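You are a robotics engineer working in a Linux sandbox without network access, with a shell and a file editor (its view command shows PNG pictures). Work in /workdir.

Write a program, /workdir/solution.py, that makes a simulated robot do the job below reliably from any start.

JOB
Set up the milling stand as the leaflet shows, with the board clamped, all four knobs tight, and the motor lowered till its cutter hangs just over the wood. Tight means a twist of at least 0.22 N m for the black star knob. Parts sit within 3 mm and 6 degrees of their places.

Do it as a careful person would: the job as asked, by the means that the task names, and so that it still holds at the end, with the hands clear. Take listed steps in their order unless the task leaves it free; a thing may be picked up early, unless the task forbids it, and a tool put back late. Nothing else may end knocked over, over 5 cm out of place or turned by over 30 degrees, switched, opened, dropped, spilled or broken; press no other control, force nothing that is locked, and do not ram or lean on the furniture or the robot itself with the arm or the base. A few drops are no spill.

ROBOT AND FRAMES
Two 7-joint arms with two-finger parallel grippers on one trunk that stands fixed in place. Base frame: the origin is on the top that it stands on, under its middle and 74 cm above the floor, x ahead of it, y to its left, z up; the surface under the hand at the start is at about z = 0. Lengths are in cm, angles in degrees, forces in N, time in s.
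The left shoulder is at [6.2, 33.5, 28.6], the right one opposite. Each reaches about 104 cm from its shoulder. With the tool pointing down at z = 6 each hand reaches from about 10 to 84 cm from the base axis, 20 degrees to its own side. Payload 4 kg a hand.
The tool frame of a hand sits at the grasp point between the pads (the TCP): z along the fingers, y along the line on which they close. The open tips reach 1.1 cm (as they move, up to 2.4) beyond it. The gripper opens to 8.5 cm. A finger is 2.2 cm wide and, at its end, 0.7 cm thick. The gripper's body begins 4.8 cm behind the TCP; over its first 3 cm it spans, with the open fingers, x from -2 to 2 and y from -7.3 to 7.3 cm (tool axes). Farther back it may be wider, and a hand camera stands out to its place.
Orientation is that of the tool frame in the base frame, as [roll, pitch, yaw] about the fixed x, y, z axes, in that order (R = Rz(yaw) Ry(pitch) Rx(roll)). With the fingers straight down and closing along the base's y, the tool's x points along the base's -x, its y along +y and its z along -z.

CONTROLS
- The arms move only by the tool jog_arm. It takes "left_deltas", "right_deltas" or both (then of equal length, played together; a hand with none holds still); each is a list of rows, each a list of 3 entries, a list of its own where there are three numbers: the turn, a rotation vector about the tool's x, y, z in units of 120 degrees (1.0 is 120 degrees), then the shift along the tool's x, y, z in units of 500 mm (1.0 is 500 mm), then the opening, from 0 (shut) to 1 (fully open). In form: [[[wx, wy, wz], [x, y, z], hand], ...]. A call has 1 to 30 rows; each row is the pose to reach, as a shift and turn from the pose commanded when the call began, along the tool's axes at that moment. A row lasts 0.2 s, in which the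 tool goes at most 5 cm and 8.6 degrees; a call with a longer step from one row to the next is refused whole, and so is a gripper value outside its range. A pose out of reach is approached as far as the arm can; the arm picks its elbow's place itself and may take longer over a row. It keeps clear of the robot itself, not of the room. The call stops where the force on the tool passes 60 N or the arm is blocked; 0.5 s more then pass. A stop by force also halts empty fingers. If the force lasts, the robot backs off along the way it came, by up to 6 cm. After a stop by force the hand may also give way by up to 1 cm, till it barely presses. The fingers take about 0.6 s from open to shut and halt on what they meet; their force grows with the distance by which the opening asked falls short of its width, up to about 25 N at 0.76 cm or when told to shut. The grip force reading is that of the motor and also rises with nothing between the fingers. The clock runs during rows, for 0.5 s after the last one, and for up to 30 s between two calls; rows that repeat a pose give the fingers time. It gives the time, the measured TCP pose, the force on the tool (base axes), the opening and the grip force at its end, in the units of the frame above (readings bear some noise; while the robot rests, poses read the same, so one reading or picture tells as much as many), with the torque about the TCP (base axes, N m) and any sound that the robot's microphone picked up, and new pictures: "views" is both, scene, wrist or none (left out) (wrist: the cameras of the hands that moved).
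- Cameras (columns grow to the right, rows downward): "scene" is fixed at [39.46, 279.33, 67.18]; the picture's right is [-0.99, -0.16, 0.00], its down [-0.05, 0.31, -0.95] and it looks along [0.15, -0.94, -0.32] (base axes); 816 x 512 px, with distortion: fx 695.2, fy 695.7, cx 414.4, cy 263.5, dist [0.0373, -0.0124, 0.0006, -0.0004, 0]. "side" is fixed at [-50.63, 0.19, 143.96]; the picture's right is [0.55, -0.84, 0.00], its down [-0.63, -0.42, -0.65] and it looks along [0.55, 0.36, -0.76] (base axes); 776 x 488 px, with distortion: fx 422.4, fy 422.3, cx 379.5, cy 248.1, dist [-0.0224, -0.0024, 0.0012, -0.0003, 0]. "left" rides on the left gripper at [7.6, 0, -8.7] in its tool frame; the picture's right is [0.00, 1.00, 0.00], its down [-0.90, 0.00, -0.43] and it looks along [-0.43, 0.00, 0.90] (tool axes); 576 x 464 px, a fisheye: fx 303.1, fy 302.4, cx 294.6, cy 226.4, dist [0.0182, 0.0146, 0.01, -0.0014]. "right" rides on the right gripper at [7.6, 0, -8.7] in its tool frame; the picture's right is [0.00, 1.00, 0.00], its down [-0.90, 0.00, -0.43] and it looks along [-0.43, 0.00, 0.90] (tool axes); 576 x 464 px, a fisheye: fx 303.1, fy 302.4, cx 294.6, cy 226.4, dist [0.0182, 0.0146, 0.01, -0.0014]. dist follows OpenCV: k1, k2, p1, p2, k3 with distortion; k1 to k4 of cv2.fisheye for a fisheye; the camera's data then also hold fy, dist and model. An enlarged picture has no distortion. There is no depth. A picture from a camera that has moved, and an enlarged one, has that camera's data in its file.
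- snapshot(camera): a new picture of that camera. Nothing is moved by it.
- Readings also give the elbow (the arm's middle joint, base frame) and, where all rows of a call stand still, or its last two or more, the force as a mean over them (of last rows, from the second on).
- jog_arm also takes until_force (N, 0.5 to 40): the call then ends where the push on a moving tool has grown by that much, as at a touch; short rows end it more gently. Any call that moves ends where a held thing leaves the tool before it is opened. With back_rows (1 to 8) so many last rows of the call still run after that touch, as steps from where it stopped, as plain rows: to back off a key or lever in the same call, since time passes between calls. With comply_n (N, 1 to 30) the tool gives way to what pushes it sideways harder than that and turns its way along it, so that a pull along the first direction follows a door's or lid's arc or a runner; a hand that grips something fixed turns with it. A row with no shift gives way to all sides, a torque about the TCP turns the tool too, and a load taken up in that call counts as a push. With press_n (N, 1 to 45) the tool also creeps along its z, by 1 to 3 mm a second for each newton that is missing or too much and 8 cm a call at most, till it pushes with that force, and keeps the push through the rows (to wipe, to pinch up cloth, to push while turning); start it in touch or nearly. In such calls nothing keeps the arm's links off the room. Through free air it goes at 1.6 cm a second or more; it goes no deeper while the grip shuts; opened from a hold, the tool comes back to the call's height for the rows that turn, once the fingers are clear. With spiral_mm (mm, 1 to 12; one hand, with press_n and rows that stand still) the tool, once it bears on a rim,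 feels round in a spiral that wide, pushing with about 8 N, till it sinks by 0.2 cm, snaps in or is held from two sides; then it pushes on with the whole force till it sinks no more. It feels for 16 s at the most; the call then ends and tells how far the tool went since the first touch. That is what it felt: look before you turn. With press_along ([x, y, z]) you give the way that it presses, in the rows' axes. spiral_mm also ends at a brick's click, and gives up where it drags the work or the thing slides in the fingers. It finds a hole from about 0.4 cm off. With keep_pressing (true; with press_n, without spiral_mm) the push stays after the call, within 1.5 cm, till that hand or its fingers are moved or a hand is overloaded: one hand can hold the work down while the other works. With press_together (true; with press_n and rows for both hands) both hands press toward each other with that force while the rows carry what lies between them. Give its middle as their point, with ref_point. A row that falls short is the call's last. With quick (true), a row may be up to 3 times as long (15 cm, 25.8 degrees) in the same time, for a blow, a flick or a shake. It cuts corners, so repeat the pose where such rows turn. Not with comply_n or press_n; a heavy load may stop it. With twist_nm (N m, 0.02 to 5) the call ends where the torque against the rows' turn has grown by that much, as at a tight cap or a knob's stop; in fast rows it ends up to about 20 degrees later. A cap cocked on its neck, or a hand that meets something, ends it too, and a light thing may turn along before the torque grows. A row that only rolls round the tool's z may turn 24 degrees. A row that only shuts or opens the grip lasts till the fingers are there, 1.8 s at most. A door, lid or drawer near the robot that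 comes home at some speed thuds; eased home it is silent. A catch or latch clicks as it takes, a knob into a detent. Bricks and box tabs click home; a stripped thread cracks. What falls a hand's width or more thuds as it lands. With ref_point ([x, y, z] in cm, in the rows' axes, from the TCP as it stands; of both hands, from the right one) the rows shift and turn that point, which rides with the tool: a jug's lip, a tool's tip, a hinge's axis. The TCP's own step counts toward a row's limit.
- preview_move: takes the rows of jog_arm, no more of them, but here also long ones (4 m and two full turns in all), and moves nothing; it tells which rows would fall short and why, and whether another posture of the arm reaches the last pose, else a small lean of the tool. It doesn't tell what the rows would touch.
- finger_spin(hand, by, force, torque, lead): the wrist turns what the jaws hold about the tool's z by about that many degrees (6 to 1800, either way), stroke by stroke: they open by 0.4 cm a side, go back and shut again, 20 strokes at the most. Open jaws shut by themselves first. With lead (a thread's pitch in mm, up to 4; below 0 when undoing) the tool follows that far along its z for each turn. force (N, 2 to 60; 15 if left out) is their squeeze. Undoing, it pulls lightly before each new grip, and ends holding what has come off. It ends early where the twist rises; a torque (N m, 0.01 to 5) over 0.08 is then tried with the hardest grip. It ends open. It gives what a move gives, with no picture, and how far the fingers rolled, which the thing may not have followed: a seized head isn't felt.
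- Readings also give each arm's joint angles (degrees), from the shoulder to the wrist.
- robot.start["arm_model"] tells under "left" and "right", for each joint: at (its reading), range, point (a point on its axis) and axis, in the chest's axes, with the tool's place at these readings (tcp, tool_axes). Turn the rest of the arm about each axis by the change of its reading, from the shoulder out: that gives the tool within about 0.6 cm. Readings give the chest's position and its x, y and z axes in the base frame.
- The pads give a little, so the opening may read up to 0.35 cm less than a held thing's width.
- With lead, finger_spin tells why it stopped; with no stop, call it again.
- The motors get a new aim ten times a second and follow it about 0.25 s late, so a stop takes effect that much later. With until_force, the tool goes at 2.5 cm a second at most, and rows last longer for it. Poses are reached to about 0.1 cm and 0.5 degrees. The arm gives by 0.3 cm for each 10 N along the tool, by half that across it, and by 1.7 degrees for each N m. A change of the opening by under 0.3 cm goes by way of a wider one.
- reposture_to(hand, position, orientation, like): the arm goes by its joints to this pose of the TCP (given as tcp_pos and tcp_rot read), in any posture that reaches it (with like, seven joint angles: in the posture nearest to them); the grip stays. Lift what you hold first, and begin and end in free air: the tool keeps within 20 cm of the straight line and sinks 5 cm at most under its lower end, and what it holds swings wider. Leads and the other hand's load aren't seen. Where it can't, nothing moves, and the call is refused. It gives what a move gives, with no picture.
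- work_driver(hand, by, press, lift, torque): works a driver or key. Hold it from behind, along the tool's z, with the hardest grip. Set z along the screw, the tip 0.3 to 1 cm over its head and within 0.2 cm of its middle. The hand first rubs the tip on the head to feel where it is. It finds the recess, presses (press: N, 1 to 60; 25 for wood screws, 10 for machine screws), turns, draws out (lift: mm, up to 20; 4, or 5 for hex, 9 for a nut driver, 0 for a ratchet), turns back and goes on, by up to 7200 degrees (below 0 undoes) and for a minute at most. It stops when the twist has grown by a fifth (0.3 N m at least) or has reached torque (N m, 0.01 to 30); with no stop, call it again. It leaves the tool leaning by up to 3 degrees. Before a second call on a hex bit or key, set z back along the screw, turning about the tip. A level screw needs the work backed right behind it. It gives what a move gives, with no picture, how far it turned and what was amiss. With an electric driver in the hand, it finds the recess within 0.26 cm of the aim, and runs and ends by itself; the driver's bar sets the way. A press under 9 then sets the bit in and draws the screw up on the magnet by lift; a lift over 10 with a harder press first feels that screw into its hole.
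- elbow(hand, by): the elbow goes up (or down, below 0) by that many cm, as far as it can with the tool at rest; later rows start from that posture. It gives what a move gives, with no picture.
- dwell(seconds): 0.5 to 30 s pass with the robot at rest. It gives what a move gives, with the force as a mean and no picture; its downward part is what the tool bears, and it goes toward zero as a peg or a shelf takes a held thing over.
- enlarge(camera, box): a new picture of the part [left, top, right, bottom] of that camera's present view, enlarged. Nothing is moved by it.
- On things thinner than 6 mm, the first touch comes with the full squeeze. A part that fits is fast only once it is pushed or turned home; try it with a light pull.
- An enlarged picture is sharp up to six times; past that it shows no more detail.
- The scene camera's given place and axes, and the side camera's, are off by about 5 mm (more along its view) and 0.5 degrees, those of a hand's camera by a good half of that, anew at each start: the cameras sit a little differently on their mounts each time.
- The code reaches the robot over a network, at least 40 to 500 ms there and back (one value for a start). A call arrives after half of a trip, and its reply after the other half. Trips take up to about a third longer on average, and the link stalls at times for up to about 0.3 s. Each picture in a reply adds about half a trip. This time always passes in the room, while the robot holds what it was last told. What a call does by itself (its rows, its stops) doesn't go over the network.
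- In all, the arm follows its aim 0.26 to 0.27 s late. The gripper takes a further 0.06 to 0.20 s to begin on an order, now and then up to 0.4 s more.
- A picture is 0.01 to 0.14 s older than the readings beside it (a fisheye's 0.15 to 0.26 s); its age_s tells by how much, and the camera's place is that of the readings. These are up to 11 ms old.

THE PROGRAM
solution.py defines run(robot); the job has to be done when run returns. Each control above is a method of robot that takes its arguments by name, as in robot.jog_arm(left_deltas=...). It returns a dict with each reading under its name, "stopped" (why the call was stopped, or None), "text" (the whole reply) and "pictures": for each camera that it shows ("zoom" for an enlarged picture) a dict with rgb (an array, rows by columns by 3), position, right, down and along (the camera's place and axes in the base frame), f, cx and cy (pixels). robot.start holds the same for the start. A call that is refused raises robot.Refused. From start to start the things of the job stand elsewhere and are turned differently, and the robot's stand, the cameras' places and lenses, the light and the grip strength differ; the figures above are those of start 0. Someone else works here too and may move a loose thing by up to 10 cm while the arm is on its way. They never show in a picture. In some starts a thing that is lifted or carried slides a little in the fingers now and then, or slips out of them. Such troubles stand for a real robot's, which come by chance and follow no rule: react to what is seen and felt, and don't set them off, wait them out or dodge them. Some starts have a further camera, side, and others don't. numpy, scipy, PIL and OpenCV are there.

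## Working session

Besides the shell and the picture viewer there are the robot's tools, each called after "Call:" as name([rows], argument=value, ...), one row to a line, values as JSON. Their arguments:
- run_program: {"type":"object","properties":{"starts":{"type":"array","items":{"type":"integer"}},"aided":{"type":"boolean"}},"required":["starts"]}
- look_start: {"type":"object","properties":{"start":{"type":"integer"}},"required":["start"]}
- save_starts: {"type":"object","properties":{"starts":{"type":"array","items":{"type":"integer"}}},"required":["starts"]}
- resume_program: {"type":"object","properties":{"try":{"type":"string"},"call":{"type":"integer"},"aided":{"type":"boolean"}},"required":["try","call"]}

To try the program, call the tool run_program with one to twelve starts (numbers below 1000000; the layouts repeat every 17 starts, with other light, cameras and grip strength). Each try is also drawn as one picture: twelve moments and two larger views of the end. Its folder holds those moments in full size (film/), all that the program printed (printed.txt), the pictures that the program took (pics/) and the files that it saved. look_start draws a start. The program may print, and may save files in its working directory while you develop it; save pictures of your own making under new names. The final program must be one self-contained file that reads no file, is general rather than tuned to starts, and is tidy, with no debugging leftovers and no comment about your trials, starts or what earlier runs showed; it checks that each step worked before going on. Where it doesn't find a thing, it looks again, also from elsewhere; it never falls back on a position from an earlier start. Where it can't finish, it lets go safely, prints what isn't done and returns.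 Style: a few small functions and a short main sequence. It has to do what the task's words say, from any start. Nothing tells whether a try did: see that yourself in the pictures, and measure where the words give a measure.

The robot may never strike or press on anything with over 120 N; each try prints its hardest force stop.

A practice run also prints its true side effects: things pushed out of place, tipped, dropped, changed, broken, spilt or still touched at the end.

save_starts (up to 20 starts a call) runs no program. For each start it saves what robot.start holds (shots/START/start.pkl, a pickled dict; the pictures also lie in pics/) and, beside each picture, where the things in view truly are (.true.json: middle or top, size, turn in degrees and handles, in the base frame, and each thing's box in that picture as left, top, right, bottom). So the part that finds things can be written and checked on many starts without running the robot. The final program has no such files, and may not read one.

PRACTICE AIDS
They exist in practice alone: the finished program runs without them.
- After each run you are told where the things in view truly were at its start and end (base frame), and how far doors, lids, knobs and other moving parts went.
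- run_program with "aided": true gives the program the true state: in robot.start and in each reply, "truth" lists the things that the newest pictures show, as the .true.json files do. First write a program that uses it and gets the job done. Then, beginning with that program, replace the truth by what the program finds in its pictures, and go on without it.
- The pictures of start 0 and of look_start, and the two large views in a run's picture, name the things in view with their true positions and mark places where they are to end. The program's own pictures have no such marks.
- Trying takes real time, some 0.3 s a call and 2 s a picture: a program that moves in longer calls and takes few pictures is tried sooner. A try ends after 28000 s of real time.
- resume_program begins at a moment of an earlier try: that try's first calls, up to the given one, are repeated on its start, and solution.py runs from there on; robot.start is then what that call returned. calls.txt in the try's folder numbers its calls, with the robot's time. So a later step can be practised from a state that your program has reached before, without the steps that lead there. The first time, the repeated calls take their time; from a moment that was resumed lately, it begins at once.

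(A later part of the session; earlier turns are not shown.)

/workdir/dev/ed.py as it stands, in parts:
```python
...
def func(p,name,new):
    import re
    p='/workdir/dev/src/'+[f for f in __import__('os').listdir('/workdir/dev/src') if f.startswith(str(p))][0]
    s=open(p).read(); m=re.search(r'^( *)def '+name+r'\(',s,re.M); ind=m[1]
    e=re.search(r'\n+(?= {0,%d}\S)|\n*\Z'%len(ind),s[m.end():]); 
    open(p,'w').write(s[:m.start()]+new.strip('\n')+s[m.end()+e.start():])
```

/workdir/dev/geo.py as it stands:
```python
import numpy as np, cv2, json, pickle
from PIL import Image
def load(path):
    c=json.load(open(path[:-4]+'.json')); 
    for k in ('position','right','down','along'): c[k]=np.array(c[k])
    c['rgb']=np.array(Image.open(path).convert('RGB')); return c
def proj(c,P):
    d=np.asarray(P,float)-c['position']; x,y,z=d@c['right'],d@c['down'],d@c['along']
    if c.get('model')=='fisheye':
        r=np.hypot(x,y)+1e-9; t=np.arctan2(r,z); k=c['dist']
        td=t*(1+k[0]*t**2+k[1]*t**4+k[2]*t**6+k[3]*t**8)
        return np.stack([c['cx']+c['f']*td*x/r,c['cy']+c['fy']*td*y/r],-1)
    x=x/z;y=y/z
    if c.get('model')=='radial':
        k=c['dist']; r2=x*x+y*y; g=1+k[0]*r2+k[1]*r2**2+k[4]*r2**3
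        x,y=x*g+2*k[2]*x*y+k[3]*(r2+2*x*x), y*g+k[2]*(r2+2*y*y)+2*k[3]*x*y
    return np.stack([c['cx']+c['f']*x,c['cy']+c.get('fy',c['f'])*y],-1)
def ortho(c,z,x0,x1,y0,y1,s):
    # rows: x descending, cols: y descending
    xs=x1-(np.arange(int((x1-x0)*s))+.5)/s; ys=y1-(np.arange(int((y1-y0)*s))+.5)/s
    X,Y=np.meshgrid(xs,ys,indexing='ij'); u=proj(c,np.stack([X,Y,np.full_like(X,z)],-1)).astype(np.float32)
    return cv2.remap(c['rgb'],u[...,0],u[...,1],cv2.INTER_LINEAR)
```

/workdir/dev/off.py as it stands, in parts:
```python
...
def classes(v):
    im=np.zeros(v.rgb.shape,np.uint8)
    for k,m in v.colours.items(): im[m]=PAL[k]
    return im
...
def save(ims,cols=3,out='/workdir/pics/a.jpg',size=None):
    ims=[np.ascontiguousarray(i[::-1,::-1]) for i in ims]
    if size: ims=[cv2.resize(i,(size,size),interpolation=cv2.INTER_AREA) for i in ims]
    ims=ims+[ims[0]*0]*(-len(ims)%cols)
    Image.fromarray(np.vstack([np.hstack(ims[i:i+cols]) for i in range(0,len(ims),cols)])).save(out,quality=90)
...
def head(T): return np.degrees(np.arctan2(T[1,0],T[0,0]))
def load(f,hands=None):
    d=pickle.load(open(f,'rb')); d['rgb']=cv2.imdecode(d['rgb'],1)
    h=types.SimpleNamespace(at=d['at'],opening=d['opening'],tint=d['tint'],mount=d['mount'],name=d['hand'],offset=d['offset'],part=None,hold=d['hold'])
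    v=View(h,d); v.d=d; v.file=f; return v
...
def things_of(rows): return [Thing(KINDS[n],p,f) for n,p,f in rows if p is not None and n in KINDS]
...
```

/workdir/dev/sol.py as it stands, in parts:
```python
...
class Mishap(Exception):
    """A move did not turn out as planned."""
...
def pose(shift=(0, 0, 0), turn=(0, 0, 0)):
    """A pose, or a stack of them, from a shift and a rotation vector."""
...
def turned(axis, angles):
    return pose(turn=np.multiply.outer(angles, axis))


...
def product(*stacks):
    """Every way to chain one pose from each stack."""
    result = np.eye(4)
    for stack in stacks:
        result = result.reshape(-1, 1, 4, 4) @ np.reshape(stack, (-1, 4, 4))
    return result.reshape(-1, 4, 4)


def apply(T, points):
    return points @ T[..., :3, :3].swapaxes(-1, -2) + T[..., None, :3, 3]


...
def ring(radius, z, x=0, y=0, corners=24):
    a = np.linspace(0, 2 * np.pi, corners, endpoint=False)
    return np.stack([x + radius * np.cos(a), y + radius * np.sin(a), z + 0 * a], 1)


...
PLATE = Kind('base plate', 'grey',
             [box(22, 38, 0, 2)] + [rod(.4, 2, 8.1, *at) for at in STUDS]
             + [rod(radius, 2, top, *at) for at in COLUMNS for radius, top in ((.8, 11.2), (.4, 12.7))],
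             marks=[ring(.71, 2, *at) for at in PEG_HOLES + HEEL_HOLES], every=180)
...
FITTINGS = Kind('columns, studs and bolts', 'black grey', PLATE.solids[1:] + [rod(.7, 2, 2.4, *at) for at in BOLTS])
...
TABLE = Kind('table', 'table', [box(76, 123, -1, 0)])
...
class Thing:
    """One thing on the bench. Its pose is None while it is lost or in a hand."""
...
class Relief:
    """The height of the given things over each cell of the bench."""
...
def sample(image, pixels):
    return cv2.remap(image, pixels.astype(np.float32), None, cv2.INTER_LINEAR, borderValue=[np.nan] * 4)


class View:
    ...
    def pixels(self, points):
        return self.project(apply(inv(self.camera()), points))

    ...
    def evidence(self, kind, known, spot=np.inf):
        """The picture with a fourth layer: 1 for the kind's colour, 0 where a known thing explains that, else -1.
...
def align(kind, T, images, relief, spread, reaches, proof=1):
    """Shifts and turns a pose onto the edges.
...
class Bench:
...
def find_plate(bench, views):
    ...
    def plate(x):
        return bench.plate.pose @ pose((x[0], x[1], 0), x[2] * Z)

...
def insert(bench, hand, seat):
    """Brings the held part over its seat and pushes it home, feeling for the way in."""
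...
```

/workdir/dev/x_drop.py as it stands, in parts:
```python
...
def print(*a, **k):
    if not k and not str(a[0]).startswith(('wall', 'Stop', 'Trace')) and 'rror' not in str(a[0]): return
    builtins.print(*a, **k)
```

```bash
cd /workdir/dev; cat src/7_task.py src/9_main.py; cat hook.py; cat off.py
```

```text
# ---------------------------------------------------------------- the steps

ATTEMPTS = 20


def allow_for_slide(bench, hand):
    """Looks whether the held part has sunk or swung between the pads. Tells whether it is about where it should be."""
    view, kind, known = hand.look(), hand.part.kind, bench.visible()
    images, relief = {view: view.evidence(kind, known)}, Relief(known)
    pads, down = pose((fingertip(hand.width) - 1) * Z), -hand.at[2, :3] * (1, 0, 1)

    def held(sink, swing, aside=0, roll=0, yaw=0):
        return pads @ pose(sink * down + aside * Y, (roll, swing, yaw)) @ inv(pads) @ hand.hold

    sink, swing, *_ = fit(kind, images, relief, lambda x, _: hand.at @ held(*x), (1, 3, .1, 2, 3), (1, .7, .5, .3, .2))
    hand.hold = held(sink * (sink > .35), swing * (abs(swing) > 4.5 and kind is not KNOB))
    return kind.size < 20 or confirm(kind, hand.at @ hand.hold, images, relief).crisp > .62


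def pick(bench, move):
    """Looks at a thing from close by, grips it and draws it up. A knob that is already on its thread stays there."""
    thing, hand, grip = move.thing, move.hand, move.grip
    planned, bench.last_spot = thing.pose, thing.middle()
    bench.tried.append((hand, planned @ move.like @ grip.tool))
    bench.bring(hand, raised(planned @ move.like @ grip.tool, HOVER))
    review(bench, [other for other in bench.loose() if norm(other.middle() - bench.last_spot) < 12], [hand.look()], thing)
    if bench.missing() or norm((thing.pose - planned)[:3, 3]) > .6:
        raise Mishap('something is not where it was')
    tool = thing.pose @ move.like @ grip.tool
    hand.move(raised(tool, HOVER), grip.width + SLACK, rest=1)
    if hand.move(raised(tool, 4), until_force=8) or hand.move(tool, until_force=6):
        raise Mishap('the fingers met something')
    error = (inv(hand.at) @ tool)[:3, 3]
    if norm(error) > .4:
        raise Mishap('the hand fell short')
    hand.move(opening=0, rest=3)
    if abs(hand.opening - grip.width + .15) > .6:
        raise Mishap(f'the fingers missed the {thing.kind.name}')
    hand.part, hand.width, hand.hold = thing, hand.opening, pose(error * (1, 0, 1)) @ inv(grip.tool)
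    hand.origin, thing.pose = thing.pose @ move.like, None
    if hand.move(raised(tool, np.clip(thing.kind.lead, 1.5, 2.5)), until_force=22):
        hand.part, thing.pose = None, hand.origin
        hand.move(tool)
        if thing.kind is not KNOB or norm((thing.pose - move.target)[:2, 3]) > .6:
            raise Mishap(f'the {thing.kind.name} is stuck')


def carry(bench, hand, target, height):
    """Brings the held part over a place. Returns the tool's pose that sets it there."""
    planned = target @ inv(hand.hold)
    bench.tried.append((hand, planned))
    bench.bring(hand, raised(planned, height))
    if not allow_for_slide(bench, hand) and target is not hand.origin:
        raise Mishap(f'the {hand.part.kind.name} is not held as planned')
    tool = target @ inv(hand.hold)
    if not np.allclose(tool, planned):
        hand.move(raised(tool, height), until_force=10)
    return tool


def drag(bench, thing):
    """Rolls or slides a thing out of a tight spot, under the fingertips."""
    hand, tool, shift = plan_drag(bench, thing)
    bench.tried.append((hand, tool))
    hand.move(opening=0, rest=3)
    bench.bring(hand, raised(tool, HOVER))
    thing.pose, bench.last_spot = None, thing.middle()
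    if hand.move(raised(tool, -.8), until_force=4):
        hand.move(raised(hand.aim, -.2))
        hand.move(pose(shift) @ hand.aim, until_force=20)
    hand.move(raised(hand.aim, HOVER))
    hand.let_go()


def set_down(bench, hand, target):
    """Lowers the held part until it bears, and lets go. What does not stand level may then roll."""
    hand.move(raised(carry(bench, hand, target, min(hand.part.kind.lead, 6) + 1.5), -.5), until_force=5)
    hand.part.pose, bench.last_spot = None if 1 < lean(target) < 179 else target, target[:3, 3]
    hand.let_go()


def insert(bench, hand, seat):
    """Brings the held part over its seat and pushes it home, feeling for the way in."""
    kind = hand.part.kind
    tool = carry(bench, hand, seat, kind.lead + 2)
    hand.move(raised(tool, -.5), until_force=5 if kind is KNOB else 8)
    for radius, allowed in (4, .12 if kind is KNOB else .25), (7, .45):
        if hand.at[2, 3] - tool[2, 3] > allowed:
            feel = dict(comply_n=3) if kind in (PALE, DARK) else dict(spiral_mm=radius)
            hand.move(rest=5, press_n=15, press_along=(-hand.at[2, :3]).tolist(), **feel)
    if hand.at[2, 3] - tool[2, 3] > (1 if kind is KNOB else .55):
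        raise Mishap(f'the {kind.name} does not go in')
    hand.part.pose, hand.part, bench.last_spot = seat, None, seat[:3, 3]


def tighten(hand, seat, least):
    """Spins the knob between the fingers down its thread. Tells whether it came tight after a least turn."""
    for _ in range(6):
        reply = hand.robot.finger_spin(hand=hand.name, by=1800, lead=1.25, torque=.35, force=20)
        hand.read(reply)
        hand.aim, hand.asked, least = hand.at, hand.opening, least - reply['fingers rolled']
        if hand.opening < 2 or 'rose to the torque' in reply['text']:
            return hand.opening > 2 and least <= 0
        hand.move(pose(seat[:3, 3] + 2.9 * Z, np.degrees(np.arctan2(hand.at[1, 0], hand.at[0, 0])) * Z) @ DOWN)
    return False


def seat_part(bench, move):
    """Puts the held part in, and makes sure that it sits there."""
    thing, hand, kind = move.thing, move.hand, move.thing.kind
    seat, fresh = hand.offset @ move.target, hand.part is not None
    if fresh:
        insert(bench, hand, seat)
    if kind is KNOB:
        thing.pose = raised(seat, -.4)
        thing.fixed = tighten(hand, seat, 1200 * fresh)
    hand.let_go()
    if not thing.fixed:
        review(bench, [thing], [hand.look()], thing)
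        if kind is KNOB or thing.pose is None or norm((thing.pose - seat)[:2, 3]) > (.2 if kind in (PALE, DARK) else .4):
            raise Mishap(f'the {kind.name} does not sit right')
        thing.fixed = True


def free_hands(bench):
    """Puts back what is held, and opens the fingers."""
    for hand in bench.hands:
        if hand.part:
            set_down(bench, hand, hand.origin)
        elif hand.asked < OPEN:
            bench.last_spot = hand.at[:3, 3]
            hand.let_go()


def install(bench, kind, seat):
    """Does one step of the leaflet, and goes on from whatever happens on the way."""
    things = [thing for thing in bench.things if thing.kind is kind and not thing.fixed]
    bench.seat, bench.tried = seat, []
    for _ in range(ATTEMPTS):
        try:
            free_hands(bench)
            if bench.missing():
                find_again(bench)
            move = plan(bench, things, seat)
            if move is None:
                drag(bench, things[0])
                continue
            things = [move.thing] if move.thing in things else things
            pick(bench, move)
            if move.to_seat:
                return seat_part(bench, move)
            set_down(bench, move.hand, move.target)
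        except bench.troubles as trouble:
            print(f'{kind.name}: {trouble}')
    raise Mishap(f'the {kind.name} cannot be put in')


def withdraw(bench):
    """Leaves both hands empty and clear of the stand."""
    for _ in range(3):
        try:
            free_hands(bench)
            for hand in bench.hands:
                hand.park(Relief(bench.known()))
            return
        except bench.troubles as trouble:
            print(f'Withdrawing: {trouble}')


def run(robot):
    bench, steps = Bench(robot), list(STEPS)
    try:
        survey(bench)
        while steps:
            kind, seat = steps[0]
            install(bench, kind, bench.plate.pose @ seat)
            steps.pop(0)
    except bench.troubles as trouble:
        print(f'Stopped: {trouble}. Not done:', ', '.join(kind.name for kind, _ in steps))
    withdraw(bench)


# ================= development hook
import pickle, time, traceback
LOG = open('log.txt', 'w')
def log(*a): print(*a, file=LOG, flush=True)
STATE = dict(bench=None, n=0, truth=None, time=0)
def hd(T): return round(float(np.degrees(np.arctan2(T[1, 0], T[0, 0]))), 1)
def show(T): return 'None' if T is None else f'{T[:3, 3].round(2).tolist()} hd {hd(T)} lean {lean(T):.1f}'
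class Spy:
    def __init__(s, r): s.r, s.start, s.Refused = r, r.start, r.Refused
    def __getattr__(s, name):
        def call(**kw):
            STATE['n'] += 1
            try: o = getattr(s.r, name)(**kw)
            except s.r.Refused as e:
                log(STATE['n'], name, 'REFUSED', e, {k: np.round(v, 1).tolist() for k, v in kw.items() if k in ('position', 'like', 'orientation')}); raise
            if 'truth' in o: STATE['truth'] = o['truth']
            n = kw.get('hand') or ('left' if 'left_deltas' in kw else 'right')
            if 'time' in o and name != 'enlarge':
                STATE['time'] = o['time']
                extra = [l for l in o['text'].split('\n') if not l.startswith(('left', 'right', 'chest', 'time'))]
                opts = {k: v for k, v in kw.items() if k not in ('hand', 'views', 'position', 'orientation', 'like', 'left_deltas', 'right_deltas')}
                log(STATE['n'], f"{o['time']:.0f}s", n[0], name[:3], opts or '', o[n + '_tcp_pos'], o[n + '_tcp_rot'], 'F', o[n + '_force'], 'M', o[n + '_moment'], 'w', o[n + '_opening'], [int(a) for a in o[n + '_joint angles']], *[e[:230] for e in extra])
            return o
        return call
_view = View.__init__
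def _init(self, hand, picture):
    _view(self, hand, picture)
    b = STATE['bench']; self.number = STATE['n']
    d = dict(picture, rgb=cv2.imencode('.png', picture['rgb'])[1], at=hand.at, opening=hand.opening, tint=hand.tint, mount=hand.mount, offset=hand.offset, hand=hand.name, truth=STATE['truth'],
             hold=hand.hold if hand.part else None, held=hand.part.kind.name if hand.part else None, things=[(t.kind.name, t.pose, t.fixed) for t in b.things])
    pickle.dump(d, open(f'v{self.number:03d}.pkl', 'wb')); log(self.number, 'view', hand.name, 'f', picture['f'])
View.__init__ = _init
_bench = Bench.__init__
def _binit(self, robot): STATE['bench'] = self; _bench(self, robot)
Bench.__init__ = _binit
_mis = Mishap.__init__
Mishap.__init__ = lambda self, *a: (log('!! MISHAP', *a), _mis(self, *a))[1]
def _wrap(name, fmt):
    if name not in globals(): return
    f = globals()[name]
    def g(*a, **k):
        t = time.time(); r = f(*a, **k); log('#', name, fmt(r, *a), f'({time.time() - t:.1f}s)'); return r
    globals()[name] = g
def near_truth(kind, T):
    if T is None or not STATE['truth']: return ''
    m = apply(T, kind.middle[None])[0]
    c = [t for t in STATE['truth'] if t['name'].endswith(kind.name)]
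    if not c: return ''
    t = min(c, key=lambda t: norm(t['centre'] - m))
    return f"err {(m - t['centre']).round(2).tolist()} true yaw {t['yaw']} tilt {t['tilt']}" if norm(t['centre'] - m) < 3 else ''
_wrap('search', lambda r, kind, *a: f'{kind.name} {r.score:.2f} {show(r.pose)} {near_truth(kind, r.pose)}')
_wrap('check', lambda r, b, t, *a: f'{t.kind.name} {r.score:.2f} {r.shown} {show(r.pose)} moved {(r.pose - t.pose)[:2, 3].round(2)} {near_truth(t.kind, r.pose)}')
_wrap('calibrate', lambda r, b, h: f'{h.name} {show(h.offset @ b.plate.pose)} mount {h.mount[:3, 3].round(2)} {Rotation.from_matrix(h.mount[:3, :3]).as_rotvec(degrees=True).round(2)}')
def plan_txt(m):
    if m is None: return 'NONE'
    tool = m.thing.pose @ m.like @ m.grip.tool
    return f"{m.thing.kind.name} {m.hand.name} cost {m.cost:.1f} tilt {180 - lean(tool):.0f} at {tool[:3, 3].round(1)} grip {m.grip.tool[:3, 3].round(1)} w {m.grip.width} to {'seat' if m.to_seat else show(m.target)}"
_wrap('plan', lambda r, *a: plan_txt(r))
_slide = allow_for_slide
def allow_for_slide(b, h):
    before = h.hold; r = _slide(b, h); k = h.part.kind; d = h.hold @ inv(before); m = apply(before, k.middle[None])
    log(f"# in_hand {k.name} seen-hold {(h.at[:3, :3] @ (apply(d, m) - m)[0]).round(2)} rot(tool) {Rotation.from_matrix(d[:3, :3]).as_rotvec(degrees=True).round(1)} | hold {near_truth(k, h.at @ h.hold)} hd {hd(h.at @ h.hold)}"); return r
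_wrap('plan_drag', lambda r, b, t: f'{t.kind.name} {r[0].name} {show(r[1])} by {r[2].round(1)}')
_wrap('find_again', lambda r, *a: '')
_install = install
def install(b, kind, seat):
    log(f"==== {kind.name} -> {show(seat)}"); _install(b, kind, seat)
_run = run
def run(robot):
    t = time.time()
    try: _run(Spy(robot))
    except Exception: log(traceback.format_exc()); print(traceback.format_exc()[-400:])
    print('wall', round(time.time() - t), 'cpu', round(time.process_time()))
import sys,glob,types,time,pickle,json
sys.path.insert(0,'/workdir/dev')
import geo
from PIL import Image
src=''.join(open(f).read() for f in sorted(glob.glob('/workdir/dev/src/*.py')))
open('/workdir/dev/sol.py','w').write(src)
from sol import *
import sol
def tcp(o,n): return pose(o[n+'_tcp_pos'],Rotation.from_euler('xyz',o[n+'_tcp_rot'],degrees=True).as_rotvec(degrees=True))
def undist(c,f=300):
    v,u=np.mgrid[:576,:576]; P=c['position']+((u-288)/f)[...,None]*c['right']+((v-288)/f)[...,None]*c['down']+c['along']
    m=(geo.proj(c,P)-.5).astype(np.float32); d=dict(c,f=f,cx=288.5,cy=288.5); d['rgb']=cv2.remap(c['rgb'],m,None,cv2.INTER_CUBIC); return d
def tint(rgb):
    c=chroma(cv2.GaussianBlur(rgb,(0,0),2)); return np.median(c[(c.sum(-1)<-.17)&(c[...,0]<-.04)],0)-COLOURS['table']
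def fake(pic,at,opening,t=None,mount=np.eye(4)):
    h=types.SimpleNamespace(at=at,opening=opening,tint=tint(pic['rgb']) if t is None else t,mount=mount); return View(h,pic)
PAL=dict(table=(0,90,0),grey=(200,200,200),paper=(255,255,170),pale=(220,170,80),dark=(120,60,30),orange=(255,120,0),red=(255,0,0),blue=(0,0,255),black=(0,0,0))
def classes(v):
    im=np.zeros(v.rgb.shape,np.uint8)
    for k,m in v.colours.items(): im[m]=PAL[k]
    return im
def overlay(v,things,im=None,jaw=True):
    im=v.rgb.astype(np.uint8) if im is None else im
    if jaw:
        c,_=cv2.findContours(v.cover(v.jaws,.12).astype(np.uint8),cv2.RETR_LIST,cv2.CHAIN_APPROX_NONE); cv2.drawContours(im,c,-1,(0,255,255),1)
    for t in things:
        if t.pose is None: continue
        T=inv(v.camera())@t.pose
        if apply(T,np.vstack(t.kind.solids))[:,2].min()<1: continue
        for u in v.project(apply(T,outline(v,t.kind,T)[0])): cv2.circle(im,tuple(int(a*16) for a in u),10,(255,0,255),-1,cv2.LINE_AA,4)
    return im
def save(ims,cols=3,out='/workdir/pics/a.jpg',size=None):
    ims=[np.ascontiguousarray(i[::-1,::-1]) for i in ims]
    if size: ims=[cv2.resize(i,(size,size),interpolation=cv2.INTER_AREA) for i in ims]
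    ims=ims+[ims[0]*0]*(-len(ims)%cols)
    Image.fromarray(np.vstack([np.hstack(ims[i:i+cols]) for i in range(0,len(ims),cols)])).save(out,quality=90)
def start_view(s,n):
    st=pickle.load(open(f'/workdir/shots/{s}/start.pkl','rb'))
    return fake(undist(geo.load(f'/workdir/shots/{s}/pics/000_{n}.png')),tcp(st,n),8.5)
def head(T): return np.degrees(np.arctan2(T[1,0],T[0,0]))
def load(f,hands=None):
    d=pickle.load(open(f,'rb')); d['rgb']=cv2.imdecode(d['rgb'],1)
    h=types.SimpleNamespace(at=d['at'],opening=d['opening'],tint=d['tint'],mount=d['mount'],name=d['hand'],offset=d['offset'],part=None,hold=d['hold'])
    v=View(h,d); v.d=d; v.file=f; return v
def load_run(dirn):
    vs=[load(f) for f in sorted(glob.glob(dirn+'/v*.pkl'))]
    last={v.hand.name:v for v in vs}
    for v in vs: v.hand.mount=last[v.hand.name].d['mount']
    return vs
def truths(vs):
    out=[]
    for v in vs:
        for t in v.d['truth'] or []:
            if not any(o['name']==t['name'] and norm(np.subtract(o['centre'],t['centre']))<1 for o in out): out.append(t)
    return out
def terr(thing,tr):
    c=[t for t in tr if t['name'].endswith(thing.kind.name)]
    if not c or thing.pose is None: return None
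    m=thing.middle(); t=min(c,key=lambda t:norm(t['centre']-m))
    if norm(t['centre']-m)>3: return None
    e=thing.kind.every if thing.kind.every>15 else 1e-9
    return (m-t['centre']).round(2), round((head(thing.pose)-t['yaw']+e/2)%e-e/2,1)
def bench_of(s,vs):
    import t2
    b=Bench(t2.Mock(s%17)); b.plate.pose=[p for n,p,f in vs[-1].d['things'] if n=='base plate'][0]
    b.table.pose=b.plate.pose; b.things.append(Thing(FITTINGS,b.plate.pose,True))
    if b.unseen in b.things: b.things.remove(b.unseen)
    return b
KINDS={k.name:k for k in vars(sol).values() if isinstance(k,Kind)}
def debug_panels(kind,T,views,known,size=240,n=3):
    th=Thing(kind,T); ims=best_views({v:v.evidence(kind,known) for v in views},th.middle(),n); rel=Relief(known); out=[]
    for v,im in ims.items():
        u=v.pixels(th.middle()[None])[0]; r=max(kind.size*.8*v.focal/norm(v.camera()[:3,3]-th.middle()),25); k=size/2/r
        M=np.array([[k,0,size/2-k*u[0]],[0,k,size/2-k*u[1]]])
        a=cv2.warpAffine(v.rgb,M,(size,size)).clip(0,255).astype(np.uint8); e=cv2.warpAffine(np.nan_to_num(im[...,3],nan=-2),M,(size,size),flags=0,borderValue=-2)
        e=np.array([(0,0,90),(0,0,0),(110,110,110),(255,255,255)],np.uint8)[(e+2).astype(int)]
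        f,votes=edges(v,im,kind,T,.5,rel); Tc=inv(v.camera())@T
        for p in v.project(apply(Tc,outline(v,kind,Tc)[0])):
            for q in(a,e): cv2.circle(q,tuple((M@np.r_[p,1]).round().astype(int).tolist()),1,(255,0,255),-1)
        for p in f[:,5:7]: cv2.circle(a,tuple((M@np.r_[p,1]).round().astype(int).tolist()),1,(0,255,0),-1)
        cv2.putText(a,f'{votes[:,0].sum():.0f}/{votes[:,1].sum():.0f}',(3,15),0,.5,(255,255,0)); out+=[a,e]
    return np.hstack(out+[out[0]*0]*(2*n-len(out)))
def things_of(rows): return [Thing(KINDS[n],p,f) for n,p,f in rows if p is not None and n in KINDS]
def tpose(kind,t): return pose(t['centre'],t['yaw']*Z)@pose(-kind.middle)
```

```bash
cd /workdir/dev; cat ../runs/017_start2008/log.txt | cut -c1-220 | head -40; ls ../runs/017_start2008
```

```text
1 view left f 237.7
2 view right f 237.7
# search base plate 0.00 None  (4.3s)
3 6s l jog  [47.74, 32.19, 39.01] [180.0, 0.1, 180.0] F [0.6, 0.1, -0.7] M [0.02, 0.04, 0.02] w 8.54 [-42, 35, -86, 73, 35, 101, 145]
4 15s l rep  [14.09, 63.24, 38.94] [-180.0, 0.1, 75.2] F [-0.4, 0.2, -0.2] M [0.0, 0.03, 0.01] w 8.54 [-80, 0, -5, 91, 0, 88, 0]
5 16s l jog  [14.1, 63.24, 36.93] [-179.9, 0.2, 75.1] F [0.0, 0.3, 0.7] M [-0.01, 0.0, -0.01] w 8.54 [-80, 0, -5, 94, 0, 85, 0]
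6 24s r rep  [28.49, 2.43, 30.01] [-179.9, 0.0, 60.0] F [0.1, -0.3, -0.3] M [0.03, 0.0, -0.02] w 8.52 [57, 15, 0, 89, 0, 75, 2]
7 view right f 237.7
# search base plate 0.34 [44.67, -62.78, 0.0] hd -90.1 lean 0.0  (11.2s)
8 32s r rep  [28.49, 22.39, 29.97] [-179.9, 0.0, 60.0] F [0.0, -0.4, 0.6] M [-0.04, 0.0, -0.02] w 8.52 [67, 42, -1, 45, 0, 92, -8]
9 view right f 237.7
# search base plate 0.34 [44.67, -62.78, 0.0] hd -90.1 lean 0.0  (5.7s)
10 42s r rep  [27.16, -21.02, 30.03] [179.8, -0.1, 20.0] F [-0.2, -0.1, 0.7] M [0.04, 0.01, -0.04] w 8.52 [30, -7, 0, 115, 0, 72, -9]
11 view right f 237.7
# search base plate 0.00 None  (10.5s)
!! MISHAP the base plate is not to be seen
12 55s r rep  [14.1, -63.26, 36.96] [-179.9, -0.2, -74.7] F [-0.2, -0.1, 0.4] M [0.0, 0.01, 0.02] w 8.52 [-55, 0, 19, 95, 0, 84, 0]
calls.txt
film
film.png
log.txt
pics
printed.txt
solution.py
v001.pkl
v002.pkl
v007.pkl
v009.pkl
v011.pkl
```

```bash
cd /workdir/dev; grep -h "# search base plate" ../runs/01[3-7]_*/log.txt | cut -c1-150
```

```text
# search base plate 0.64 [30.24, -0.16, 0.0] hd 179.8 lean 0.0  (4.8s)
# search base plate 0.76 [30.82, 20.03, -0.0] hd -0.2 lean 0.0  (4.5s)
# search base plate 0.96 [30.35, -19.78, 0.0] hd 179.5 lean 0.0  (1.3s)
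# search base plate 0.90 [30.77, 20.0, 0.0] hd -179.7 lean 0.0  (1.2s)
# search base plate 0.95 [30.46, -19.75, 0.0] hd -179.5 lean 0.0  (2.3s)
# search base plate 0.61 [31.0, 0.5, 0.0] hd -0.1 lean 0.0  (7.5s)
# search base plate 0.82 [30.64, 20.32, 0.0] hd 180.0 lean 0.0  (1.6s)
# search base plate 0.58 [31.11, 19.75, 0.0] hd 0.4 lean 0.0  (8.4s)
# search base plate 0.36 [29.86, 19.69, 0.0] hd -0.5 lean 0.0  (8.6s)
# search base plate 0.61 [29.76, 19.48, -0.0] hd 0.0 lean 0.0  (8.4s)
# search base plate 0.73 [30.85, -20.15, 0.0] hd 0.2 lean 0.0  (7.7s)
# search base plate 0.87 [30.63, -9.45, 0.0] hd 0.3 lean 0.0  (2.6s)
# search base plate 0.81 [30.6, -19.93, 0.0] hd 0.4 lean 0.0  (1.3s)
# search base plate 0.36 [30.33, 20.22, 0.0] hd 179.7 lean 0.0  (6.0s)
# search base plate 0.48 [30.8, 19.97, 0.0] hd 0.1 lean 0.0  (7.7s)
# search base plate 0.60 [30.86, 20.08, 0.0] hd -179.8 lean 0.0  (12.5s)
# search base plate 0.79 [30.79, 20.0, 0.0] hd 0.2 lean 0.0  (7.5s)
# search base plate 0.73 [30.45, -10.08, 0.0] hd -179.1 lean 0.0  (8.1s)
# search base plate 0.98 [30.71, 0.11, 0.0] hd -179.9 lean 0.0  (1.4s)
# search base plate 0.70 [30.6, 20.45, -0.0] hd -0.1 lean 0.0  (12.1s)
# search base plate 0.96 [30.0, 19.87, -0.0] hd 179.9 lean 0.0  (1.4s)
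# search base plate 0.29 [35.82, -63.26, 0.0] hd 89.8 lean 0.0  (19.1s)
# search base plate 0.43 [30.63, 9.56, 0.0] hd -179.9 lean 0.0  (23.7s)
# search base plate 0.55 [30.63, 9.49, 0.0] hd 179.9 lean 0.0  (48.7s)
# search base plate 0.54 [30.56, 9.52, 0.0] hd 179.7 lean 0.0  (97.5s)
# search base plate 0.63 [29.8, -19.56, 0.0] hd -0.2 lean 0.0  (19.3s)
# search base plate 0.73 [30.74, -9.7, 0.0] hd 179.6 lean 0.0  (19.8s)
# search base plate 0.77 [30.52, 20.06, -0.0] hd -0.3 lean 0.0  (12.1s)
# search base plate 0.96 [30.82, -20.15, 0.0] hd -0.3 lean 0.0  (3.0s)
# search base plate 0.93 [30.71, -19.94, 0.0] hd -0.0 lean 0.0  (1.3s)
# search base plate 0.62 [30.52, 20.17, 0.0] hd -0.7 lean 0.0  (19.6s)
# search base plate 0.74 [30.55, 20.11, 0.0] hd 179.8 lean 0.0  (19.6s)
# search base plate 0.49 [30.44, -9.54, 0.0] hd 179.6 lean 0.0  (14.3s)
# search base plate 0.75 [30.54, -9.72, 0.0] hd -0.2 lean 0.0  (26.0s)
# search base plate 0.87 [30.61, -0.1, 0.0] hd 180.0 lean 0.0  (1.1s)
# search base plate 0.25 [48.07, -54.35, 0.0] hd -90.2 lean 0.0  (1.8s)
# search base plate 0.98 [30.5, 20.25, -0.0] hd 179.8 lean 0.0  (1.7s)
# search base plate 0.97 [30.61, 20.45, 0.0] hd -0.1 lean 0.0  (1.0s)
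# search base plate 0.10 [45.89, 54.08, 0.0] hd 89.3 lean 0.0  (2.2s)
# search base plate 0.10 [45.89, 54.08, 0.0] hd 89.3 lean 0.0  (3.3s)
# search base plate 0.25 [61.27, -22.04, 0.0] hd -1.1 lean 0.0  (4.6s)
# search base plate 0.66 [30.02, -20.13, -0.0] hd -0.2 lean 0.0  (4.7s)
# search base plate 0.89 [30.49, 20.08, 0.0] hd 179.8 lean 0.0  (0.6s)
# search base plate 0.96 [30.55, 20.14, 0.0] hd 179.9 lean 0.0  (0.6s)
# search base plate 0.91 [30.78, 20.01, 0.0] hd 0.2 lean 0.0  (0.8s)
# search base plate 0.27 [61.32, -22.33, 0.0] hd 1.2 lean 0.0  (2.7s)
# search base plate 0.24 [61.29, -21.72, 0.0] hd 1.1 lean 0.0  (7.1s)
# search base plate 0.29 [61.23, -18.43, -0.0] hd 1.1 lean 0.0  (4.2s)
# search base plate 0.86 [30.29, -20.01, -0.0] hd 0.1 lean 0.0  (1.5s)
# search base plate 0.00 None  (3.2s)
# search base plate 0.00 None  (2.9s)
# search base plate 0.71 [30.62, -0.15, 0.0] hd -179.7 lean 0.0  (4.1s)
# search base plate 0.36 [48.76, -53.15, 0.0] hd -89.9 lean 0.0  (2.9s)
# search base plate 1.03 [30.68, 20.07, -0.0] hd 179.8 lean 0.0  (2.4s)
# search base plate 0.00 None  (3.3s)
# search base plate 0.00 None  (3.3s)
# search base plate 0.07 [23.36, 63.61, -0.0] hd 90.1 lean 0.0  (3.4s)
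# search base plate 0.76 [30.7, -10.05, 0.0] hd -179.9 lean 0.0  (1.7s)
# search base plate 1.00 [30.7, 0.13, 0.0] hd -179.9 lean 0.0  (1.2s)
# search base plate 0.00 None  (2.8s)
# search base plate 0.21 [61.89, -18.01, 0.0] hd 0.5 lean 0.0  (3.8s)
# search base plate 0.20 [61.97, -18.18, 0.0] hd 0.4 lean 0.0  (4.0s)
# search base plate 0.95 [30.48, -19.87, 0.0] hd 179.6 lean 0.0  (1.9s)
# search base plate 0.70 [30.39, 0.07, 0.0] hd -179.9 lean 0.0  (3.6s)
# search base plate 0.86 [30.06, 0.1, 0.0] hd -179.9 lean 0.0  (3.0s)
# search base plate 0.36 [47.6, -54.01, 0.0] hd 90.1 lean 0.0  (4.0s)
# search base plate 0.91 [30.35, 19.92, 0.0] hd -0.0 lean 0.0  (2.5s)
# search base plate 0.17 [61.73, -29.53, 0.0] hd 0.7 lean 0.0  (4.6s)
# search base plate 0.64 [30.91, -19.58, 0.0] hd 0.0 lean 0.0  (11.2s)
# search base plate 0.00 None  (4.0s)
# search base plate 0.92 [30.37, -0.11, 0.0] hd -179.9 lean 0.0  (0.9s)
# search base plate 0.21 [47.97, -53.53, 0.0] hd -90.0 lean 0.0  (4.4s)
# search base plate 0.84 [30.54, 20.15, 0.0] hd 179.8 lean 0.0  (1.4s)
# search base plate 0.84 [30.38, 20.02, 0.0] hd -179.9 lean 0.0  (0.7s)
# search base plate 0.83 [30.59, 19.89, 0.0] hd -179.3 lean 0.0  (4.5s)
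# search base plate 0.00 None  (4.3s)
# search base plate 0.34 [44.67, -62.78, 0.0] hd -90.1 lean 0.0  (11.2s)
# search base plate 0.34 [44.67, -62.78, 0.0] hd -90.1 lean 0.0  (5.7s)
# search base plate 0.00 None  (10.5s)
# search base plate 1.12 [30.65, -19.93, 0.0] hd 179.8 lean 0.0  (2.8s)
# search base plate 0.00 None  (6.2s)
# search base plate 0.00 None  (5.1s)
# search base plate 0.07 [22.85, 64.08, 0.0] hd 90.3 lean 0.0  (9.0s)
# search base plate 0.77 [30.69, -10.01, 0.0] hd 179.8 lean 0.0  (3.4s)
# search base plate 0.80 [30.59, 19.93, 0.0] hd 0.2 lean 0.0  (1.6s)
```

```bash
cd /workdir/dev; export OMP_NUM_THREADS=1 OPENBLAS_NUM_THREADS=1; cat > t50.py <<'E'
from off import *
vs=[load(f) for f in sorted(glob.glob(sys.argv[1]+'/v*.pkl'))][:int(sys.argv[2])]
ims=[]
known=[t for t in things_of(vs[0].d['things']) if t.kind.colours]
for v in vs:
    e=v.evidence(PLATE,known)
    e=np.array([(0,0,90),(0,0,0),(110,110,110),(255,255,255)],np.uint8)[(np.nan_to_num(e[...,3],nan=-2)+2).astype(int)]
    ims+=[v.rgb.astype(np.uint8),classes(v),e]
save(ims,6,size=300)
print([t for t in vs[0].d['truth'] if 'plate' in t['name']])
E
python3 t50.py ../runs/017_start2008 5
```

```text
[]
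```

View /workdir/pics/a.jpg

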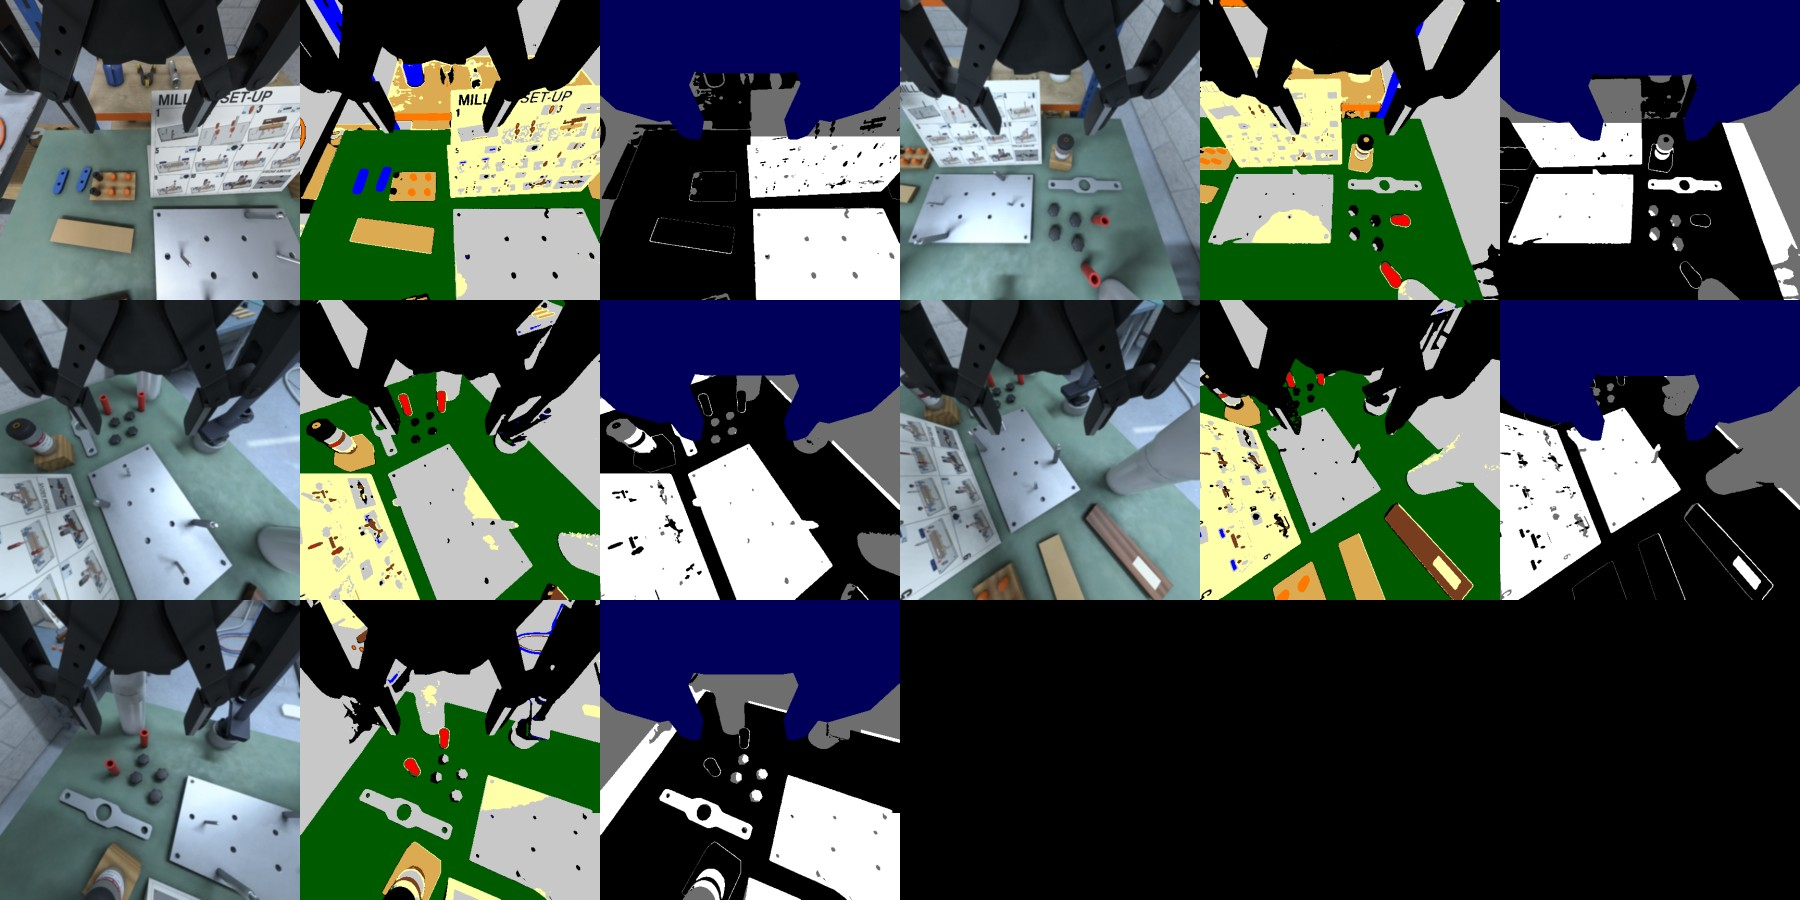

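```bash
cd /workdir/dev; export OMP_NUM_THREADS=1 OPENBLAS_NUM_THREADS=1; cp -r src src_v17; cat ed.py; ls ../shots | wc -l; cat > /tmp/e.py <<'E'
import sys; sys.path.insert(0,'/workdir/dev')
from ed import *
func(5,'find_plate','''def find_plate(bench, views):
    """Looks for a grey rectangle of the plate's size with bare table round it."""
    poses = product(pose(np.mgrid[12:56:2, -44:45:2, :1].reshape(3, -1).T), turned(Z, np.arange(-90, 90, 10)))
    spokes = ring(1, 0) / abs(ring(1, 0)).max(1, keepdims=True)
    for y in (5, 25, -20, None):
        images = {view: view.evidence(PLATE, bench.visible()) for view in views}
        inner, outer = (np.hstack([sample(image[..., 3], view.pixels(apply(poses, spokes * half + Z)))
                                   for view, image in images.items()]) for half in ((9, 17, 0), (13.5, 21.5, 0)))
        match = align(PLATE, poses[np.nansum(inner - outer, 1).argmax()], images, Relief([]), (5, 5, 0, 0, 0, 10),
                      np.geomspace(4, .3, 7))
        if match.score > .45:
            bench.plate.pose = bench.table.pose = match.pose
            bench.things.append(Thing(FITTINGS, match.pose, True))
            return
        if y is not None:
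            views += bench.views_of([((30, y), 0, 30)])
    raise Mishap('the base plate is not to be seen')
''')
E
python3 /tmp/e.py; cat > t51.py <<'E'
from off import *
import os
class B:
    def __init__(s,known): s.k=known; s.plate=Thing(PLATE); s.table=Thing(TABLE); s.things=[]
    def visible(s): return s.k
    def views_of(s,l): raise Mishap('more')
al=sol.align; last=[None]
def spy(*a,**k): last[0]=al(*a,**k); return last[0]
sol.align=spy
for d in sorted(glob.glob(sys.argv[1])):
    fs=sorted(glob.glob(d+'/v*.pkl'))[:2]
    if len(fs)<2 or not fs[0].endswith('v001.pkl'): continue
    vs=[load(f) for f in fs]
    known=[t for t in things_of(vs[0].d['things']) if t.kind.colours]
    t=time.time()
    try: find_plate(B(known),vs); ok='ok'
    except Mishap: ok='MORE'
    m=last[0]; print(d[-14:],ok,f'{m.score:.2f} {m.shown:.1f}',m.pose[:2,3].round(1),round(head(m.pose),1),f'{time.time()-t:.1f}s')
E
python3 t51.py '../runs/01[3-7]_*'
```

```text
def sub(p,*pairs):
    p='/workdir/dev/src/'+[f for f in __import__('os').listdir('/workdir/dev/src') if f.startswith(str(p))][0]
    s=open(p).read()
    for a,b in zip(pairs[::2],pairs[1::2]):
        assert s.count(a)==1,(p,a,s.count(a)); s=s.replace(a,b)
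    open(p,'w').write(s)
def func(p,name,new):
    import re
    p='/workdir/dev/src/'+[f for f in __import__('os').listdir('/workdir/dev/src') if f.startswith(str(p))][0]
    s=open(p).read(); m=re.search(r'^( *)def '+name+r'\(',s,re.M); ind=m[1]
    e=re.search(r'\n+(?= {0,%d}\S)|\n*\Z'%len(ind),s[m.end():]); 
    open(p,'w').write(s[:m.start()]+new.strip('\n')+s[m.end()+e.start():])
17
ns/013_start12 ok 0.86 3.1 [30.3 -0.1] -0.2 0.8s
ns/013_start17 ok 0.87 3.0 [30.8 20. ] -0.2 0.6s
uns/013_start7 ok 1.05 2.5 [ 30.4 -19.8] -0.5 0.6s
ns/014_start13 ok 0.93 3.3 [30.8 20. ] 0.3 0.6s
ns/014_start14 ok 0.96 2.1 [ 30.4 -19.7] 0.5 0.6s
ns/014_start15 ok 0.84 1.6 [31.   0.5] -0.0 0.5s
ns/014_start16 ok 1.02 2.0 [30.7 20.3] -0.2 0.4s
ns/014_start18 ok 0.72 3.0 [31.1 19.7] 0.4 0.4s
ns/014_start20 ok 0.74 3.3 [ 30.9 -20.2] 0.2 0.5s
ns/014_start21 ok 0.95 2.3 [30.6 -9.5] 0.3 0.4s
ns/014_start23 ok 0.96 3.4 [ 30.6 -19.9] 0.4 0.4s
ns/014_start25 ok 0.55 3.6 [30.4 20.2] -0.3 0.4s
ns/014_start26 ok 0.89 2.7 [30.8 20. ] 0.2 0.5s
ns/014_start27 ok 0.93 1.9 [ 30.5 -10.1] 0.8 0.5s
ns/014_start28 ok 1.01 2.7 [30.7  0.1] 0.1 0.5s
/015_start1003 ok 0.97 3.6 [30.6 20.4] -0.1 0.5s
/015_start1004 ok 1.00 3.6 [30.  19.9] -0.1 0.5s
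/015_start1005 ok 0.52 3.5 [30.5  9.9] 0.5 0.4s
/015_start1006 ok 0.65 3.1 [ 29.8 -19.6] -0.2 0.5s
/015_start1007 ok 0.89 2.8 [30.7 -9.6] -0.5 0.3s
/015_start1008 ok 0.91 3.6 [30.5 20.1] -0.3 0.5s
/015_start1009 ok 0.97 3.1 [ 30.8 -20.2] -0.3 0.5s
/015_start1010 ok 1.02 3.2 [ 30.7 -19.9] 0.0 0.5s
/015_start1011 ok 0.87 2.2 [30.5 20.2] -0.7 0.6s
/015_start1012 ok 0.95 3.7 [30.6 20.1] -0.1 0.4s
/015_start1013 ok 0.84 1.8 [30.4 -9.5] -0.4 0.6s
/015_start1014 ok 1.01 3.4 [30.6 -0.1] -0.1 0.5s
uns/016_start0 ok 1.02 2.6 [30.5 20.2] -0.0 0.4s
/016_start1003 ok 0.97 3.6 [30.6 20.4] -0.1 0.4s
/016_start1006 ok 0.65 3.1 [ 29.8 -19.6] -0.2 0.4s
/016_start1008 ok 0.91 3.6 [30.5 20.1] -0.3 0.4s
/016_start1012 ok 0.96 3.7 [30.6 20.1] -0.1 0.5s
ns/016_start13 ok 0.93 3.3 [30.8 20. ] 0.3 0.6s
ns/016_start14 ok 0.96 2.1 [ 30.4 -19.8] 0.5 0.5s
ns/016_start15 ok 0.84 1.6 [31.   0.5] -0.1 0.6s
ns/016_start16 ok 1.01 2.0 [30.7 20.3] -0.2 0.5s
ns/016_start21 ok 0.95 2.3 [30.6 -9.5] 0.3 0.5s
ns/016_start28 ok 1.00 2.7 [30.7  0.1] 0.1 0.6s
uns/016_start7 ok 1.05 2.5 [ 30.4 -19.8] -0.5 0.5s
/017_start2000 ok 0.66 3.2 [30.4  0.1] 0.1 0.5s
/017_start2001 ok 0.84 4.4 [30.1  0.1] 0.1 0.6s
/017_start2002 ok 0.89 2.4 [30.4 19.8] 0.1 0.4s
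/017_start2003 ok 0.91 2.4 [ 31.1 -19.3] 0.2 0.4s
/017_start2004 ok 1.13 2.2 [30.5 -0.3] 0.0 0.4s
/017_start2005 ok 0.87 2.7 [30.7 20.2] -0.2 0.8s
/017_start2006 ok 0.83 3.1 [30.3 20. ] -0.0 0.8s
/017_start2007 ok 0.82 3.3 [30.6 19.8] 0.7 0.9s
/017_start2008 ok 0.96 3.0 [30.8 10.2] -0.1 0.5s
/017_start2009 ok 1.09 2.8 [ 30.6 -19.9] -0.2 0.5s
/017_start2010 ok 0.72 3.2 [ 30.4 -10.2] -0.2 0.6s
/017_start2011 ok 0.80 3.5 [30.6 19.9] 0.2 0.6s
```

```bash
cd /workdir/dev; export OMP_NUM_THREADS=1 OPENBLAS_NUM_THREADS=1; cat > t50.py <<'E'
from off import *
ims=[]
for d in sys.argv[2:]:
  vs=[load(f) for f in sorted(glob.glob(d+'/v*.pkl'))[:int(sys.argv[1])]]
  known=[t for t in things_of(vs[0].d['things']) if t.kind.colours]
  for v in vs:
    e=v.evidence(PLATE,known)
    e=np.array([(0,0,90),(0,0,0),(110,110,110),(255,255,255)],np.uint8)[(np.nan_to_num(e[...,3],nan=-2)+2).astype(int)]
    ims+=[v.rgb.astype(np.uint8),classes(v),e]
save(ims,6,size=300)
E
python3 t50.py 2 ../runs/015_start1005 ../runs/014_start25 ../runs/015_start1006
```

```text
(no output)
```

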